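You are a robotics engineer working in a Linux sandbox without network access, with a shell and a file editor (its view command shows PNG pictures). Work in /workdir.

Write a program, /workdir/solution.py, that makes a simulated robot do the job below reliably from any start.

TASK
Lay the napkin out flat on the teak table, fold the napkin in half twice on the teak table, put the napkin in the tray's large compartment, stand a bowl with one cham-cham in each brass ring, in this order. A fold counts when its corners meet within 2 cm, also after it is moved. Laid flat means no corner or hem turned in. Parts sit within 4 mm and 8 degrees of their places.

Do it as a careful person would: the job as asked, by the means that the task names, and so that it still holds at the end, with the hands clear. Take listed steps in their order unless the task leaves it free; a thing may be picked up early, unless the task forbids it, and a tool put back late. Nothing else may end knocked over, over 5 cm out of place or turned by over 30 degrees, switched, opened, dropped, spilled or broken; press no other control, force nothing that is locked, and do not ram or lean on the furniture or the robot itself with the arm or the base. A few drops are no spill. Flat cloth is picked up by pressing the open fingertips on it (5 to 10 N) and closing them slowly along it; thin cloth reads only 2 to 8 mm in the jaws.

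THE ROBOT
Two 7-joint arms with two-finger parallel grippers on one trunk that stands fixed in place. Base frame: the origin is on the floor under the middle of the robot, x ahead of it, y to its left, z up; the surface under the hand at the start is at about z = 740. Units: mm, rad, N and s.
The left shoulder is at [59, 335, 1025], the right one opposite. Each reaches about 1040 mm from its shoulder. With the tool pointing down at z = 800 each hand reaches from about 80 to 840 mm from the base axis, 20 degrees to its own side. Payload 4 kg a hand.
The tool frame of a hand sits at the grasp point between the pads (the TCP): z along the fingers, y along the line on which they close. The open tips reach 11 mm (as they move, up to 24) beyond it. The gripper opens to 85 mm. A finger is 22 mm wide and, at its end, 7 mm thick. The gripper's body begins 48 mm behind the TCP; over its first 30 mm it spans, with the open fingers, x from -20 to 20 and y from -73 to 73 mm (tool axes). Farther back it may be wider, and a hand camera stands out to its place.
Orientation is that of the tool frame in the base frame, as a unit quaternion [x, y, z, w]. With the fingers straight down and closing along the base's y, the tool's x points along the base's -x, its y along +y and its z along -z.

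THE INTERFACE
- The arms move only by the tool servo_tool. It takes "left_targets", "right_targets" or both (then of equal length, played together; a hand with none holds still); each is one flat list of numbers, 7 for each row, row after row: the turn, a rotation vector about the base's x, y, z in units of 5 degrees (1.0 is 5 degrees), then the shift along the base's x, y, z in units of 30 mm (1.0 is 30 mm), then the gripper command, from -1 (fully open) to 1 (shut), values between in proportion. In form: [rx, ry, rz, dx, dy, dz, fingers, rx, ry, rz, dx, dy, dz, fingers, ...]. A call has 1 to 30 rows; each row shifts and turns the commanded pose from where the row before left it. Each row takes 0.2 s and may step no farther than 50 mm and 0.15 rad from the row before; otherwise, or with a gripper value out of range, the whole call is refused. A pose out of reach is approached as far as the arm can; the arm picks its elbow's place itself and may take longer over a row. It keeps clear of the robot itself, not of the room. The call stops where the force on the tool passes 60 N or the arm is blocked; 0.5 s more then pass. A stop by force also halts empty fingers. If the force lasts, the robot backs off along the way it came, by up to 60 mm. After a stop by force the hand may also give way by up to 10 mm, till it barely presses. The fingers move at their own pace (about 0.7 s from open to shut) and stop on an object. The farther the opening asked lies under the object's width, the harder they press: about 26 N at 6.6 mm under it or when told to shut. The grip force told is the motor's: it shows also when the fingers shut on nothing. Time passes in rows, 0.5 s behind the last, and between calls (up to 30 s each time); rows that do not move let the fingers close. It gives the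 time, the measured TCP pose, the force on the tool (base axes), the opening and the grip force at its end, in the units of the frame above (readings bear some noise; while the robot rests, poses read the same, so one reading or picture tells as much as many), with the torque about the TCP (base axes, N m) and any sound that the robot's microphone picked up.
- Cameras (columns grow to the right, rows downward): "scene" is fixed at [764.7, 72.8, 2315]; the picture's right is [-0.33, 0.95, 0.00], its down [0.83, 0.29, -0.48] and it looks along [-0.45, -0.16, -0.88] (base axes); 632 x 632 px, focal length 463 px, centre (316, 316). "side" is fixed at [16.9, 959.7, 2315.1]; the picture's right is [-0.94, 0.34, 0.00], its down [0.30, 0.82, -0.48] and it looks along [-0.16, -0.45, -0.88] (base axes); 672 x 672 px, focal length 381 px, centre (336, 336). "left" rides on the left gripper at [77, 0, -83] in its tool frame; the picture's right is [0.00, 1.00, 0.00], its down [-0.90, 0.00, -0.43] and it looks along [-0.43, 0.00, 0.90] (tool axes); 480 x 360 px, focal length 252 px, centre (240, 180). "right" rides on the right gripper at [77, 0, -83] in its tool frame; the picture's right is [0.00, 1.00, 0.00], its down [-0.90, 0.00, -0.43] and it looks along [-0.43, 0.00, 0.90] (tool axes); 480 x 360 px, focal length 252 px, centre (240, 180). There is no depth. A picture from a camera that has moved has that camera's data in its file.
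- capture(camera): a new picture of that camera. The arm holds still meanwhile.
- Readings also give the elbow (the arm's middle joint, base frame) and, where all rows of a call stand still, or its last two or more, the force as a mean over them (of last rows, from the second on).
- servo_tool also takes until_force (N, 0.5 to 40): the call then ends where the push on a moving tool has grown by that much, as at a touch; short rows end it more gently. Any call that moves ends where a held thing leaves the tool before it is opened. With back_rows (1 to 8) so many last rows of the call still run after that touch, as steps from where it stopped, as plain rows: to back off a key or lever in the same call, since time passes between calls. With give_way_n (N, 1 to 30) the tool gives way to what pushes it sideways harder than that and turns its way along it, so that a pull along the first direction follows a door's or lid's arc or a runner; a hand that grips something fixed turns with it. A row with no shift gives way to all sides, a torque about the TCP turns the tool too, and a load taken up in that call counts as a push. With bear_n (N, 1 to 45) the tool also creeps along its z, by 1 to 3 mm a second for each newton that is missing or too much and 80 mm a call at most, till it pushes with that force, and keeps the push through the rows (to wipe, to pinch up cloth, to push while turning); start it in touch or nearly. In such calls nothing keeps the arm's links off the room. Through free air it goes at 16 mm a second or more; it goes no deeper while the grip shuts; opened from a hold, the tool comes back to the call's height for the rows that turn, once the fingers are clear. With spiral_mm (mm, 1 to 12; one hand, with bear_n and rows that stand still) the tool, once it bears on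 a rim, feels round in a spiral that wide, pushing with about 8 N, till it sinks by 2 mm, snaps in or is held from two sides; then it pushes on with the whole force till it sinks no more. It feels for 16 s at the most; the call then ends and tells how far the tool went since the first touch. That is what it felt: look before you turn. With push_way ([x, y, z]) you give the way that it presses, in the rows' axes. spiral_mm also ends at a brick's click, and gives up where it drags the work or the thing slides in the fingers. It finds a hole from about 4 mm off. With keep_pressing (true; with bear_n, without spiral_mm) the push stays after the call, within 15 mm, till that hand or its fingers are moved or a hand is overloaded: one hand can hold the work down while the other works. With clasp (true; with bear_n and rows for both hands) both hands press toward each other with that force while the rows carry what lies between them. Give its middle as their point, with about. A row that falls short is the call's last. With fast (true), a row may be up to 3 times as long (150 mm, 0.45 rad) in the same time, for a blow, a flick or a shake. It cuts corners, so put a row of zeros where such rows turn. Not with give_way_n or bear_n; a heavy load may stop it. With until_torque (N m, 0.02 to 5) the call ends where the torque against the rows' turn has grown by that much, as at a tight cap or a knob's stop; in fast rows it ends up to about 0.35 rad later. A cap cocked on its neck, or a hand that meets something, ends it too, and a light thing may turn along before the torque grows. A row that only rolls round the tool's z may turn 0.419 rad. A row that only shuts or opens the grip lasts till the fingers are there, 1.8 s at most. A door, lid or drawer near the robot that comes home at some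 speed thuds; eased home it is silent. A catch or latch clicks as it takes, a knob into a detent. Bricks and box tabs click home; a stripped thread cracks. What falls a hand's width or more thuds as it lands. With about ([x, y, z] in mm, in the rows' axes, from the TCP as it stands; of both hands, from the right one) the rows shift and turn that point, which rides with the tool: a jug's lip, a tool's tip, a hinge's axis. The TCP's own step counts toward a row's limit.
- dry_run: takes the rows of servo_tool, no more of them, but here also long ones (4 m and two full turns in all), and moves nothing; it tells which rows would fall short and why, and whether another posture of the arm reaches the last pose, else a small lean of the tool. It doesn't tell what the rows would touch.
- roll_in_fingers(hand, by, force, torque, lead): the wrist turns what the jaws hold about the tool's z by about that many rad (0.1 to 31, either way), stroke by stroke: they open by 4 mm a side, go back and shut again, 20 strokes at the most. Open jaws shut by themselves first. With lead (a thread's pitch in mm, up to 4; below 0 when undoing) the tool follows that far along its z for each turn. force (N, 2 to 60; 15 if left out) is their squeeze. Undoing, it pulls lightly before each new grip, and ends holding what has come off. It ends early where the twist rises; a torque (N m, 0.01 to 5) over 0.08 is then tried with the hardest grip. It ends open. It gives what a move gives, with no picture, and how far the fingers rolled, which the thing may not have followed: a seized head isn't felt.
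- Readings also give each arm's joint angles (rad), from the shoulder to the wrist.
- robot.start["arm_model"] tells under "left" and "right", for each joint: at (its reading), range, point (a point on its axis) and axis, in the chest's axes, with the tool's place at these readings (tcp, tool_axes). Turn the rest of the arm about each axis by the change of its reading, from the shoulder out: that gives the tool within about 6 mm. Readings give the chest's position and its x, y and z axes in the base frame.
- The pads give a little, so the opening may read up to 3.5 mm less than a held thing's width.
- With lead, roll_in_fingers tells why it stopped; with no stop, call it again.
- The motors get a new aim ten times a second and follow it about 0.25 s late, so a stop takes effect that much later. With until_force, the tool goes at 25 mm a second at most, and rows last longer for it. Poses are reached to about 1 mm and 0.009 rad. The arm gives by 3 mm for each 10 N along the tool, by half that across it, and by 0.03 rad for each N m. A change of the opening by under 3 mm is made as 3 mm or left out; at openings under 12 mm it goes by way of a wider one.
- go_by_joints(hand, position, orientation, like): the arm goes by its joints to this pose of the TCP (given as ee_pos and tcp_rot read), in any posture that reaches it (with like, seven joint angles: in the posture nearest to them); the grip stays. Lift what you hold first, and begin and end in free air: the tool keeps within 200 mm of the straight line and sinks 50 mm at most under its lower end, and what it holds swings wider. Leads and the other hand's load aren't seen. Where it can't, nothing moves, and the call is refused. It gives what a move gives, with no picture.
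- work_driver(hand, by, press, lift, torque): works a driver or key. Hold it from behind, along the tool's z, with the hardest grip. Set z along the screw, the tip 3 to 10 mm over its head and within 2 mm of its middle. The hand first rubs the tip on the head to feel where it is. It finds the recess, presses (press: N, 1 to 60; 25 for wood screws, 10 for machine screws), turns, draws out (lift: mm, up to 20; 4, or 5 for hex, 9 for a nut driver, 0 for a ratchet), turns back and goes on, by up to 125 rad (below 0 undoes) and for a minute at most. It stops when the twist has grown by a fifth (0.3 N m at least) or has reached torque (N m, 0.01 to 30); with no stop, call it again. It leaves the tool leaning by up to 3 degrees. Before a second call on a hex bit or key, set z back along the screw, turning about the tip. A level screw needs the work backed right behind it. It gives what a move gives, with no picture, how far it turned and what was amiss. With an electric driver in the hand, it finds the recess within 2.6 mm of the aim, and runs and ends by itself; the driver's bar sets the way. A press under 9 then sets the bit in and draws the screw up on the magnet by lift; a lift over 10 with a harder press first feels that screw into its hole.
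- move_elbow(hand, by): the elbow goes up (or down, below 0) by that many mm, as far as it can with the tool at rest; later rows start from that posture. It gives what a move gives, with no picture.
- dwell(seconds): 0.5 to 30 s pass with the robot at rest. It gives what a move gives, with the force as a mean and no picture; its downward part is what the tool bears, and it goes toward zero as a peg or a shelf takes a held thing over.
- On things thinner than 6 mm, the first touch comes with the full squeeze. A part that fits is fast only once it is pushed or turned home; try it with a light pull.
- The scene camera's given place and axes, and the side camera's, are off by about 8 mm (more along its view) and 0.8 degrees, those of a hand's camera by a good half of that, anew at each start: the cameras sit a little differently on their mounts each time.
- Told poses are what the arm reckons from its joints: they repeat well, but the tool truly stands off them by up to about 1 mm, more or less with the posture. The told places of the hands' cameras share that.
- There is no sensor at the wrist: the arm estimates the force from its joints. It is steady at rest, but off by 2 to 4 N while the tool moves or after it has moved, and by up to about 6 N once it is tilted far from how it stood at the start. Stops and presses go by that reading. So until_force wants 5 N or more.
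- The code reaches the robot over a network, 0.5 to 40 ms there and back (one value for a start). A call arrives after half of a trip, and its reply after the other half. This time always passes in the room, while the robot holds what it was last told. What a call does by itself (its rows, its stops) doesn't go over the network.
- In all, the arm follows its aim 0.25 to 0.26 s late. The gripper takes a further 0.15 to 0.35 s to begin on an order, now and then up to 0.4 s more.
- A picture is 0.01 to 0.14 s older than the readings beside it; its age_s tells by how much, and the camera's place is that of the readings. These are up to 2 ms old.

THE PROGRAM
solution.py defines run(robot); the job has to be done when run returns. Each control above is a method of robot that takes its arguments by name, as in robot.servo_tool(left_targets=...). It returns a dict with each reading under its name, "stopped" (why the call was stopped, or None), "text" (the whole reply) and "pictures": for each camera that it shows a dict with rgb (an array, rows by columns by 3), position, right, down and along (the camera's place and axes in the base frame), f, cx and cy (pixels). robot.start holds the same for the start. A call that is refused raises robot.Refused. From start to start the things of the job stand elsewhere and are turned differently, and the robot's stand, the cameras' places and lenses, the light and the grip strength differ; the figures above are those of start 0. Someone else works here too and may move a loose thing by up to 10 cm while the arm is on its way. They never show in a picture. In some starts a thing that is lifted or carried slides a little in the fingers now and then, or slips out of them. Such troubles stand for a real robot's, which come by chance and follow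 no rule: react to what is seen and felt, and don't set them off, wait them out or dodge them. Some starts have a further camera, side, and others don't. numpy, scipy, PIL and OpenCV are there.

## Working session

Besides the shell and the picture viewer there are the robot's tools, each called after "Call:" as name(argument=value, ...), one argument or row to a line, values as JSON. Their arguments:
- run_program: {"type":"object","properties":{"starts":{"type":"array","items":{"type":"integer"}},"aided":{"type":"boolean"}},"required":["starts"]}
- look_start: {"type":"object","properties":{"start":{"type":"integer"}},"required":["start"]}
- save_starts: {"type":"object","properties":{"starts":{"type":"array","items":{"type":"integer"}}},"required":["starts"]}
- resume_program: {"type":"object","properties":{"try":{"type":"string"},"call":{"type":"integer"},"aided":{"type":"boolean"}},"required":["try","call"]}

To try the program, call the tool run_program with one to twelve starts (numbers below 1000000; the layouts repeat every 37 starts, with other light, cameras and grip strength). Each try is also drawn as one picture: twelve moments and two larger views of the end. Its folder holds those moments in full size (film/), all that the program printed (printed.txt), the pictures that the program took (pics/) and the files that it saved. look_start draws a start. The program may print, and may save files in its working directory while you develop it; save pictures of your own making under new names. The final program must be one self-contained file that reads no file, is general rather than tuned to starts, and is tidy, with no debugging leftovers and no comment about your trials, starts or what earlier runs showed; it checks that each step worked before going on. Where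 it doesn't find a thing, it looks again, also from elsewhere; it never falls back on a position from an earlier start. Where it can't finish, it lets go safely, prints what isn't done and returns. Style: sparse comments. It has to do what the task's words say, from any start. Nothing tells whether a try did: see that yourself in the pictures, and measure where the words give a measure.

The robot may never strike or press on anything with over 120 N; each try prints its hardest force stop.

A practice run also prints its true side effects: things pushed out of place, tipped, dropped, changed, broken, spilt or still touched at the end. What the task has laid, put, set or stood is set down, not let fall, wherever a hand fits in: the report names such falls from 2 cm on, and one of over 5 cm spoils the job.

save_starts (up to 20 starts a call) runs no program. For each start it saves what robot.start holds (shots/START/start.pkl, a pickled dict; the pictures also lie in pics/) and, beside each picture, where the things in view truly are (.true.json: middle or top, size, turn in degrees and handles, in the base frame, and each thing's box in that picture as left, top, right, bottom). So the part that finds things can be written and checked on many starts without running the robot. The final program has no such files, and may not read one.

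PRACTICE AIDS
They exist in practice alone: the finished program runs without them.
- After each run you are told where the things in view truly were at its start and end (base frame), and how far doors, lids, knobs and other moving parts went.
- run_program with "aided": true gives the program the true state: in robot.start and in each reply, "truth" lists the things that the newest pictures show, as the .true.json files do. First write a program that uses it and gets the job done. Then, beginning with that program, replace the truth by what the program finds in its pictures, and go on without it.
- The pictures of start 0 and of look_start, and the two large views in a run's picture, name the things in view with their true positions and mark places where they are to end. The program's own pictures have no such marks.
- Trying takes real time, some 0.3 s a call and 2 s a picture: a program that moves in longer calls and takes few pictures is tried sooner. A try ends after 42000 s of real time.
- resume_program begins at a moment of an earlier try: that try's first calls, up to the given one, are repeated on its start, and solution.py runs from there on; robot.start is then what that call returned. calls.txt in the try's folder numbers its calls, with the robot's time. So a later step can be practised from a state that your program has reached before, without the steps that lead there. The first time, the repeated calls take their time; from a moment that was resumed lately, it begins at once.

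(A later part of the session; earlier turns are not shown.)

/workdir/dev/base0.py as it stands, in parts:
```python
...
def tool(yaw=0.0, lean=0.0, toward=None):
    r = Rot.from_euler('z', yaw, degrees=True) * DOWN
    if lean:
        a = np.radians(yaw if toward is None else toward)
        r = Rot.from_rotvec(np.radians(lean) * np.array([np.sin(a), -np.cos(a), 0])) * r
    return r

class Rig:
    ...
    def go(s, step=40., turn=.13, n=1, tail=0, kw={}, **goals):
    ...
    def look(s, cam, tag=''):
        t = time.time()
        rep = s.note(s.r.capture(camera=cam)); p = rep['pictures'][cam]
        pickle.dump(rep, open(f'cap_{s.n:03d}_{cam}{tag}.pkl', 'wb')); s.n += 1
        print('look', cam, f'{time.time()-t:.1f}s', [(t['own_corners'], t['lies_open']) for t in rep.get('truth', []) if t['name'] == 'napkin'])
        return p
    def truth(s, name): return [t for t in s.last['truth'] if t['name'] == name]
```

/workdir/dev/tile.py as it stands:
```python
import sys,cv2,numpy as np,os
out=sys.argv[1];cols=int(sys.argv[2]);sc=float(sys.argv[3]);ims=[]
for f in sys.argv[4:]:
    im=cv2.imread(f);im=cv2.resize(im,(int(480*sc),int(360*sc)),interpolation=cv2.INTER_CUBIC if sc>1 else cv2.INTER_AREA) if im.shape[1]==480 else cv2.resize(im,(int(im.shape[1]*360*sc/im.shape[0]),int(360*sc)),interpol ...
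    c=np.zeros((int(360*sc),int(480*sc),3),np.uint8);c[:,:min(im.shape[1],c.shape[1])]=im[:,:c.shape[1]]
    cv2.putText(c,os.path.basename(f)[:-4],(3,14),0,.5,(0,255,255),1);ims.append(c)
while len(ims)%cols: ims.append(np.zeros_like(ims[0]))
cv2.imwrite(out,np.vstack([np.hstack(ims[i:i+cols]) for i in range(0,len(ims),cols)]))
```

View /workdir/dev/t.png

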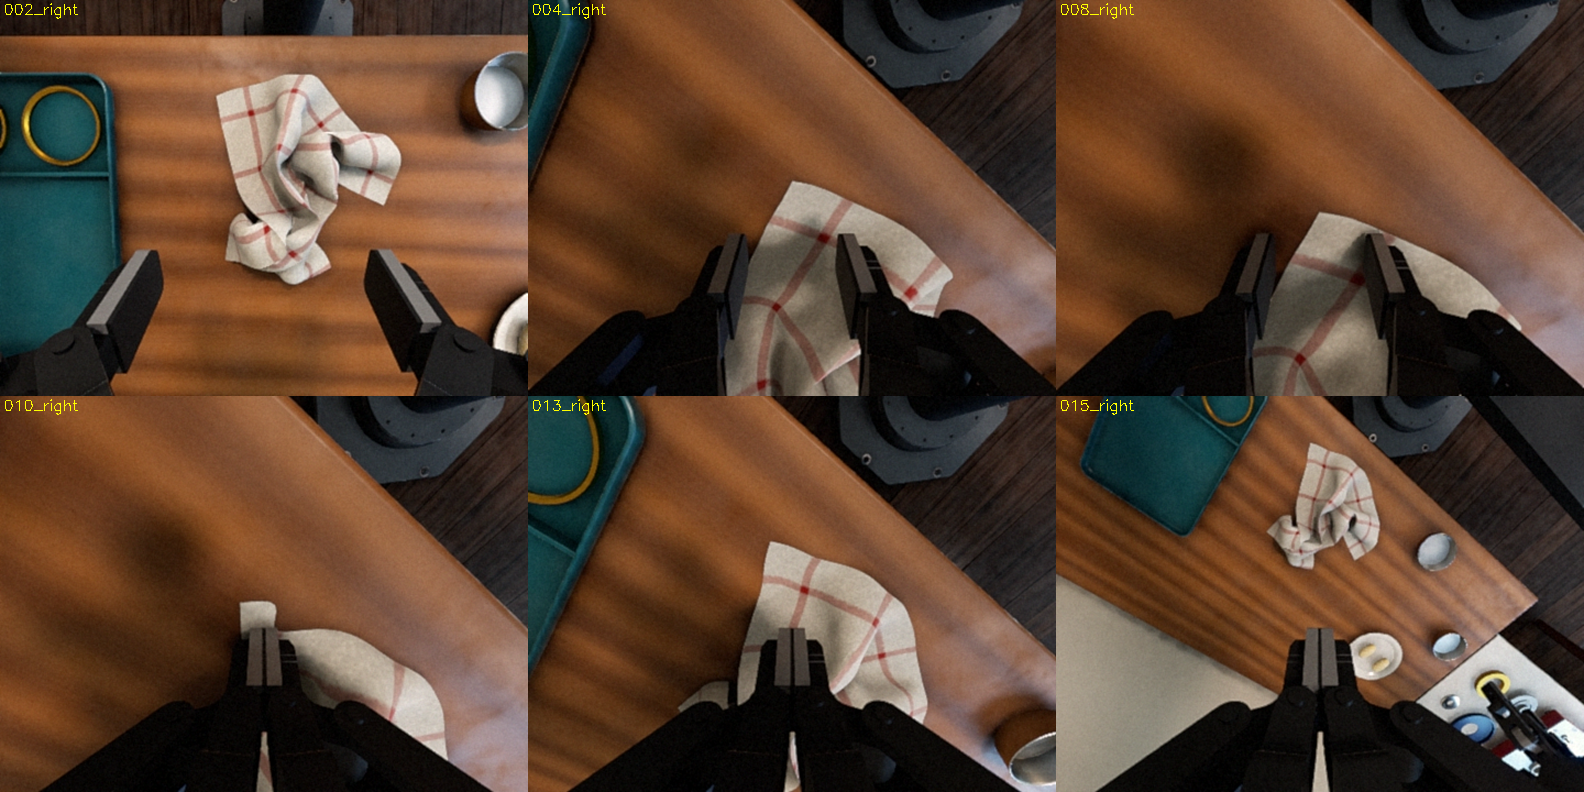

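```bash
cd /workdir; cat > dev/e2.py <<'E'
def unit(v): v = np.array(v, float); return v / np.linalg.norm(v)
def run(robot):
    g = Rig(robot)
    nap = g.truth('napkin')[0]
    c3 = np.array(nap['own_corners'][3][:2]); c2 = np.array(nap['own_corners'][2][:2])
    pr = c3 + 24 * unit([.97, .23]) + 15 * unit([-.3, .95]); yr = 13 - 90
    pl = c2 + 24 * unit([-.45, -.89]) + 15 * unit([-.93, .35]); yl = 63 - 90
    g.go(right=([*pr, 800], tool(yr), 26), left=([pl[0], pl[1] + 150, 900], tool(yl), 26), step=48, turn=.145)
    g.go(right=([*pr, 762], None), step=15)
    g.look('right')
    g.go(right=(None, None, 0), n=5, tail=1, kw=dict(bear_n=7))
    g.look('right')
    g.go(right=([pr[0], pr[1] - 40, 790], tool(yr - 10)), left=([*pl, 800], None), step=30)
    g.look('left')
    print(g.truth('napkin'))
    c2 = np.array(g.truth('napkin')[0]['own_corners'][2][:2])
    g.look('right')
E
cat dev/base0.py dev/e2.py > solution.py
```

```text
(no output)
```

Call:
run_program(
  starts=[0,37],
  aided=true,
)

```text
start 0: the program ran to its end; ended at 8 s after 8 calls; force stops 0; side effects: none; picture: runs/004_start0/film.png
truly, at the start (base frame, mm): napkin middle [503.0, -54.0, 763.0], its own corners [[580.0, -128.0, 741.0], [569.0, -22.0, 741.0], [517.0, 51.0, 741.0], [397.0, -136.0, 741.0]], 28% lying open; teak table top [633.0, -42.0, 740.0], turned 90.0 degrees; tray's large compartment top [584.0, -350.0, 744.0], turned 90.0 degrees; steel katori bowl middle [538.0, 360.0, 754.0], turned -87.0 degrees; coconut cham-cham middle [681.0, 274.0, 755.0], turned 168.0 degrees; steel katori bowl middle [400.0, 163.0, 754.0], turned -167.0 degrees; coconut cham-cham middle [670.0, 220.0, 755.0], turned 168.0 degrees; teal tray middle [533.0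, -350.0, 749.0], turned -90.0 degrees; sweets plate middle [675.0, 247.0, 748.0], turned 78.0 degrees; large brass crown middle [555.0, 555.0, 747.0], turned -90.0 degrees; chrome bezel middle [665.0, 522.0, 743.0], turned -90.0 degrees
truly, at the end (base frame, mm): napkin middle [503.0, -56.0, 763.0], its own corners [[580.0, -128.0, 741.0], [569.0, -22.0, 741.0], [517.0, 51.0, 741.0], [394.0, -141.0, 741.0]], 29% lying open; teak table top [633.0, -42.0, 740.0], turned 90.0 degrees; tray's large compartment top [584.0, -350.0, 744.0], turned 90.0 degrees; steel katori bowl middle [538.0, 360.0, 754.0], turned -87.0 degrees; coconut cham-cham middle [681.0, 274.0, 755.0], turned 168.0 degrees; steel katori bowl middle [400.0, 163.0, 754.0], turned -167.0 degrees; coconut cham-cham middle [670.0, 220.0, 755.0], turned 168.0 degrees; teal tray middle [533.0, -350.0, 749.0], turned -90.0 degrees; sweets plate middle [675.0, 247.0, 748.0], turned 78.0 degrees
go 10 10.4s 2.5 None {'right': ([415.4, -115.6, 799.7], [0.7, 0.0, 1.6], 26.4, 0.1), 'left': ([491.7, 184.7, 900.3], [0.6, 0.5, 1.3], 26.0, 0.1)} []
go 3 6.6s 3.8 None {'right': ([416.2, -115.5, 765.4], [-0.8, 0.3, 8.7], 26.4, 0.2)} []
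look right 1.2s [([[580.0, -128.0, 741.0], [569.0, -22.0, 741.0], [517.0, 51.0, 741.0], [398.0, -135.0, 741.0]], 0.28)]
go 5 26.7s 6.3 None {'right': ([416.0, -115.8, 765.4], [-1.0, 1.7, 5.5], 0.0, 20.3)} []
look right 1.5s [([[580.0, -128.0, 741.0], [569.0, -22.0, 741.0], [517.0, 51.0, 741.0], [392.0, -132.0, 741.0]], 0.28)]
go 7 10.4s 7.5 stopped in row 4 (right hand): the held thing left the tool; the commanded pose is now the measured one {'right': ([415.5, -133.7, 773.9], [-0.4, 1.1, -0.1], 0.0, 20.9), 'left': ([491.7, 120.1, 856.1], [0.3, 0.3, 1.4], 26.0, 0.2)} []
look left 0.7s [([[580.0, -128.0, 741.0], [569.0, -22.0, 741.0], [517.0, 51.0, 741.0], [394.0, -141.0, 741.0]], 0.29)]
[{'name': 'napkin', 'centre': [503.0, -56.0, 763.0], 'corners': [[439.0, 39.0, 753.0], [394.0, -141.0, 741.0], [580.0, -128.0, 741.0], [517.0, 51.0, 741.0]], 'top_z': 811.0, 'own_corners': [[580.0, -128.0, 741.0], [569.0, -22.0, 741.0], [517.0, 51.0, 741.0], [394.0, -141.0, 741.0]], 'lies_open': 0.29}]
look right 0.4s [([[580.0, -128.0, 741.0], [569.0, -22.0, 741.0], [517.0, 51.0, 741.0], [394.0, -141.0, 741.0]], 0.29)]

start 37: the program ran to its end; ended at 7 s after 8 calls; force stops 0; side effects: none; picture: runs/004_start37/film.png
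truly, at the start (base frame, mm): napkin middle [503.0, -54.0, 763.0], its own corners [[580.0, -128.0, 741.0], [569.0, -22.0, 741.0], [517.0, 51.0, 741.0], [397.0, -135.0, 741.0]], 28% lying open; teak table top [633.0, -42.0, 740.0], turned 90.0 degrees; tray's large compartment top [584.0, -350.0, 744.0], turned 90.0 degrees; steel katori bowl middle [538.0, 360.0, 754.0], turned -87.0 degrees; coconut cham-cham middle [681.0, 274.0, 755.0], turned 168.0 degrees; steel katori bowl middle [400.0, 164.0, 754.0], turned -166.0 degrees; coconut cham-cham middle [670.0, 220.0, 755.0], turned 168.0 degrees; teal tray middle [533.0, -350.0, 749.0], turned -90.0 degrees; sweets plate middle [675.0, 247.0, 748.0], turned 78.0 degrees
truly, at the end (base frame, mm): napkin middle [503.0, -56.0, 763.0], its own corners [[580.0, -128.0, 741.0], [569.0, -22.0, 741.0], [517.0, 51.0, 741.0], [394.0, -142.0, 741.0]], 29% lying open; teak table top [633.0, -42.0, 740.0], turned 90.0 degrees; tray's large compartment top [584.0, -350.0, 744.0], turned 90.0 degrees; steel katori bowl middle [538.0, 360.0, 754.0], turned -87.0 degrees; coconut cham-cham middle [681.0, 274.0, 755.0], turned 168.0 degrees; steel katori bowl middle [400.0, 164.0, 754.0], turned -166.0 degrees; coconut cham-cham middle [670.0, 220.0, 755.0], turned 168.0 degrees; teal tray middle [533.0, -350.0, 749.0], turned -90.0 degrees; sweets plate middle [675.0, 247.0, 748.0], turned 78.0 degrees
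go 10 10.5s 2.6 None {'right': ([415.5, -115.4, 800.4], [-0.4, -1.2, -1.0], 25.9, 0.1), 'left': ([492.1, 184.3, 900.2], [0.6, 0.0, 1.1], 25.9, 0.0)} []
go 3 6.6s 3.7 None {'right': ([417.0, -114.5, 765.1], [-0.1, -0.9, 8.6], 25.9, 0.1)} []
look right 1.1s [([[580.0, -128.0, 741.0], [569.0, -22.0, 741.0], [517.0, 51.0, 741.0], [399.0, -134.0, 741.0]], 0.28)]
go 5 24.8s 6.2 None {'right': ([416.5, -114.4, 765.2], [-0.3, 0.0, 7.4], 0.0, 25.6)} []
look right 1.1s [([[580.0, -128.0, 741.0], [569.0, -22.0, 741.0], [517.0, 51.0, 741.0], [394.0, -132.0, 741.0]], 0.28)]
go 7 10.5s 7.2 stopped in row 4 (right hand): the held thing left the tool; the commanded pose is now the measured one {'right': ([415.7, -134.6, 773.6], [-0.4, 0.3, -0.3], 0.0, 25.5), 'left': ([492.0, 113.7, 852.6], [-0.8, 0.5, 0.3], 25.9, 0.0)} []
look left 0.8s [([[580.0, -128.0, 741.0], [569.0, -22.0, 741.0], [517.0, 51.0, 741.0], [394.0, -142.0, 741.0]], 0.29)]
[{'name': 'napkin', 'centre': [503.0, -56.0, 763.0], 'corners': [[439.0, 39.0, 753.0], [394.0, -142.0, 741.0], [580.0, -128.0, 741.0], [517.0, 51.0, 741.0]], 'top_z': 811.0, 'own_corners': [[580.0, -128.0, 741.0], [569.0, -22.0, 741.0], [517.0, 51.0, 741.0], [394.0, -142.0, 741.0]], 'lies_open': 0.29}]
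look right 0.5s [([[580.0, -128.0, 741.0], [569.0, -22.0, 741.0], [517.0, 51.0, 741.0], [394.0, -142.0, 741.0]], 0.29)]
```

```bash
cd /workdir; ls -la --time-style=full-iso runs/*start*/printed.txt; for d in $(ls -d runs/* | tail -2); do cut -c1-300 $d/printed.txt; done; python3 dev/tile.py dev/t.png 4 .9 $(for d in $(ls -d runs/* | tail -2); do ls $d/pics/*.png | grep -v /000_; done)
```

```text
-rw-r--r-- 1 agent agent 9333 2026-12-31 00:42:00.268570848 +0000 runs/003_start0/printed.txt
-rw-r--r-- 1 agent agent 1356 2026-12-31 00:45:35.406811557 +0000 runs/004_start0/printed.txt
-rw-r--r-- 1 agent agent 1361 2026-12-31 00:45:30.638929096 +0000 runs/004_start37/printed.txt
go 10 10.4s 2.5 None {'right': ([415.4, -115.6, 799.7], [0.7, 0.0, 1.6], 26.4, 0.1), 'left': ([491.7, 184.7, 900.3], [0.6, 0.5, 1.3], 26.0, 0.1)} []
go 3 6.6s 3.8 None {'right': ([416.2, -115.5, 765.4], [-0.8, 0.3, 8.7], 26.4, 0.2)} []
look right 1.2s [([[580.0, -128.0, 741.0], [569.0, -22.0, 741.0], [517.0, 51.0, 741.0], [398.0, -135.0, 741.0]], 0.28)]
go 5 26.7s 6.3 None {'right': ([416.0, -115.8, 765.4], [-1.0, 1.7, 5.5], 0.0, 20.3)} []
look right 1.5s [([[580.0, -128.0, 741.0], [569.0, -22.0, 741.0], [517.0, 51.0, 741.0], [392.0, -132.0, 741.0]], 0.28)]
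go 7 10.4s 7.5 stopped in row 4 (right hand): the held thing left the tool; the commanded pose is now the measured one {'right': ([415.5, -133.7, 773.9], [-0.4, 1.1, -0.1], 0.0, 20.9), 'left': ([491.7, 120.1, 856.1], [0.3, 0.3, 1.4], 26.0, 0.2)} []
look left 0.7s [([[580.0, -128.0, 741.0], [569.0, -22.0, 741.0], [517.0, 51.0, 741.0], [394.0, -141.0, 741.0]], 0.29)]
[{'name': 'napkin', 'centre': [503.0, -56.0, 763.0], 'corners': [[439.0, 39.0, 753.0], [394.0, -141.0, 741.0], [580.0, -128.0, 741.0], [517.0, 51.0, 741.0]], 'top_z': 811.0, 'own_corners': [[580.0, -128.0, 741.0], [569.0, -22.0, 741.0], [517.0, 51.0, 741.0], [394.0, -141.0, 741.0]], 'lies_open': 0.2
look right 0.4s [([[580.0, -128.0, 741.0], [569.0, -22.0, 741.0], [517.0, 51.0, 741.0], [394.0, -141.0, 741.0]], 0.29)]
go 10 10.5s 2.6 None {'right': ([415.5, -115.4, 800.4], [-0.4, -1.2, -1.0], 25.9, 0.1), 'left': ([492.1, 184.3, 900.2], [0.6, 0.0, 1.1], 25.9, 0.0)} []
go 3 6.6s 3.7 None {'right': ([417.0, -114.5, 765.1], [-0.1, -0.9, 8.6], 25.9, 0.1)} []
look right 1.1s [([[580.0, -128.0, 741.0], [569.0, -22.0, 741.0], [517.0, 51.0, 741.0], [399.0, -134.0, 741.0]], 0.28)]
go 5 24.8s 6.2 None {'right': ([416.5, -114.4, 765.2], [-0.3, 0.0, 7.4], 0.0, 25.6)} []
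look right 1.1s [([[580.0, -128.0, 741.0], [569.0, -22.0, 741.0], [517.0, 51.0, 741.0], [394.0, -132.0, 741.0]], 0.28)]
go 7 10.5s 7.2 stopped in row 4 (right hand): the held thing left the tool; the commanded pose is now the measured one {'right': ([415.7, -134.6, 773.6], [-0.4, 0.3, -0.3], 0.0, 25.5), 'left': ([492.0, 113.7, 852.6], [-0.8, 0.5, 0.3], 25.9, 0.0)} []
look left 0.8s [([[580.0, -128.0, 741.0], [569.0, -22.0, 741.0], [517.0, 51.0, 741.0], [394.0, -142.0, 741.0]], 0.29)]
[{'name': 'napkin', 'centre': [503.0, -56.0, 763.0], 'corners': [[439.0, 39.0, 753.0], [394.0, -142.0, 741.0], [580.0, -128.0, 741.0], [517.0, 51.0, 741.0]], 'top_z': 811.0, 'own_corners': [[580.0, -128.0, 741.0], [569.0, -22.0, 741.0], [517.0, 51.0, 741.0], [394.0, -142.0, 741.0]], 'lies_open': 0.2
look right 0.5s [([[580.0, -128.0, 741.0], [569.0, -22.0, 741.0], [517.0, 51.0, 741.0], [394.0, -142.0, 741.0]], 0.29)]
```

View /workdir/dev/t.png

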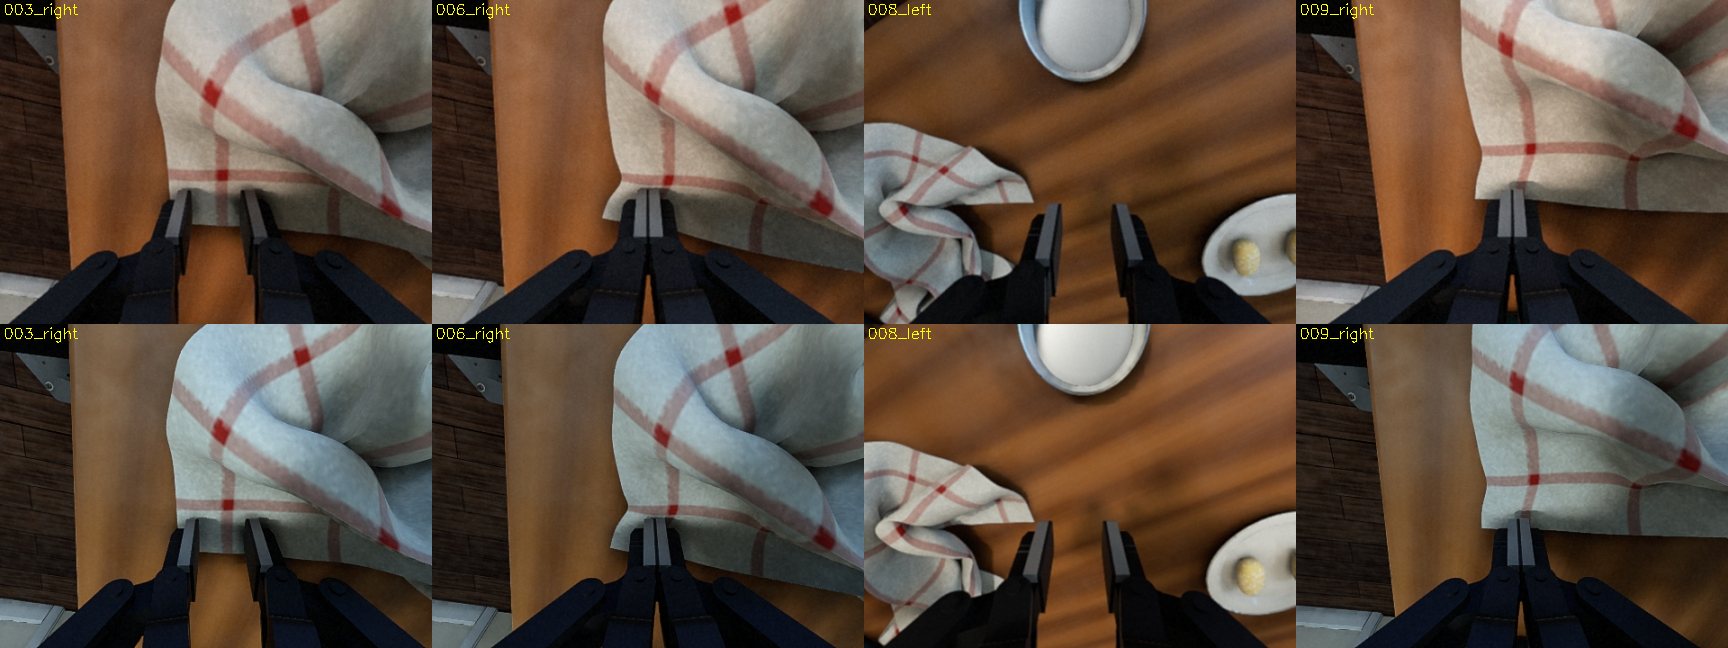

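Call:
save_starts(
  starts=[74,111,148,185,222,259,296,333,370,407],
)

```text
shots/74: start.pkl, pics/000_scene.true.json, pics/000_right.true.json, pics/000_left.true.json, pics/000_side.true.json
shots/111: start.pkl, pics/000_scene.true.json, pics/000_right.true.json, pics/000_left.true.json, pics/000_side.true.json
shots/148: start.pkl, pics/000_scene.true.json, pics/000_right.true.json, pics/000_left.true.json, pics/000_side.true.json
shots/185: start.pkl, pics/000_scene.true.json, pics/000_right.true.json, pics/000_left.true.json, pics/000_side.true.json
shots/222: start.pkl, pics/000_scene.true.json, pics/000_right.true.json, pics/000_left.true.json, pics/000_side.true.json
shots/259: start.pkl, pics/000_scene.true.json, pics/000_right.true.json, pics/000_left.true.json, pics/000_side.true.json
shots/296: start.pkl, pics/000_scene.true.json, pics/000_right.true.json, pics/000_left.true.json, pics/000_side.true.json
shots/333: start.pkl, pics/000_scene.true.json, pics/000_right.true.json, pics/000_left.true.json, pics/000_side.true.json
shots/370: start.pkl, pics/000_scene.true.json, pics/000_right.true.json, pics/000_left.true.json, pics/000_side.true.json
shots/407: start.pkl, pics/000_scene.true.json, pics/000_right.true.json, pics/000_left.true.json, pics/000_side.true.json
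```

```bash
cd /workdir; python3 - <<'E'
import pickle
K=[pickle.load(open(f'shots/{s}/start.pkl','rb'))['left_ee_pos'] for s in range(0,408,37)]
open('dev/keys0.py','w').write(f'''
KEYS = {K}
def variant(robot):
    return int(np.argmin(np.linalg.norm(np.array(KEYS) - robot.start['left_ee_pos'], axis=1)))
def unit(v): v = np.array(v, float); return v / np.linalg.norm(v)
''')
print(K)
E
cat > dev/e3.py <<'E'
def run(robot):
    import os; print(os.getcwd(), os.cpu_count())
    g = Rig(robot); v = variant(robot)
    c3 = np.array(g.truth('napkin')[0]['own_corners'][3][:2])
    a = unit([.97, .23]); b = unit([-.27, .96])
    # opening, force, mode, rows, tilt
    W, F, mode, n, tilt = [(40, 7, 'a', 8, 0), (55, 7, 'a', 10, 0), (70, 7, 'a', 12, 0), (55, 4, 'a', 10, 0), (55, 12, 'a', 10, 0), (55, 7, 'a', 3, 0),
        (55, 7, 'd', 10, 0), (55, 7, 'e', 10, 0), (55, 7, 'e', 10, 5), (55, 7, 'e', 10, 20), (40, 7, 'e', 8, 35), (55, 7, 'x', 10, 0)][v]
    print('variant', v, W, F, mode, n, tilt)
    u = a
    if mode == 'a': p = c3 + (W / 2 + 10) * a + 18 * b
    if mode == 'e': p = c3 + (W / 2 - 8) * a + 18 * b
    if mode == 'd': u = unit(a + b); p = c3 + (W / 2 + 16) * u
    if mode == 'x': u = unit(a - b); p = c3 + 48 * unit(a + b)
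    yaw = np.degrees(np.arctan2(u[1], u[0])) - 90
    if yaw < -120: yaw += 180
    R = tool(yaw, tilt, np.degrees(np.arctan2(u[1], u[0])))
    z = R.apply([0, 0, 1])
    tip = np.array([*p, 742 + (W / 2 + 5) * np.sin(np.radians(tilt))])
    P = tip - 22 * z
    g.go(right=(P + [0, 0, 25], R, W), step=48, turn=.145)
    g.go(right=(P + [0, 0, -1.5], None), step=13)
    g.look('right')
    g.go(right=(None, None, 0), n=n, tail=1, kw=dict(bear_n=F, push_way=[0, 0, -1]))
    g.look('right')
    g.go(right=(P + [0, 0, 120], None), step=20)
    g.look('right')
E
cat dev/base0.py dev/keys0.py dev/e3.py > solution.py
```

```text
[[476.8, 261.0, 1052.2], [416.8, 194.9, 1075.4], [518.3, 277.0, 1051.8], [491.7, 232.2, 1026.6], [476.3, 262.2, 1083.1], [433.1, 153.8, 1062.1], [487.5, 240.2, 1066.8], [432.4, 156.2, 1068.9], [479.6, 255.9, 998.9], [493.7, 226.6, 1050.3], [406.8, 214.5, 1091.5], [431.1, 161.0, 1058.5]]
```

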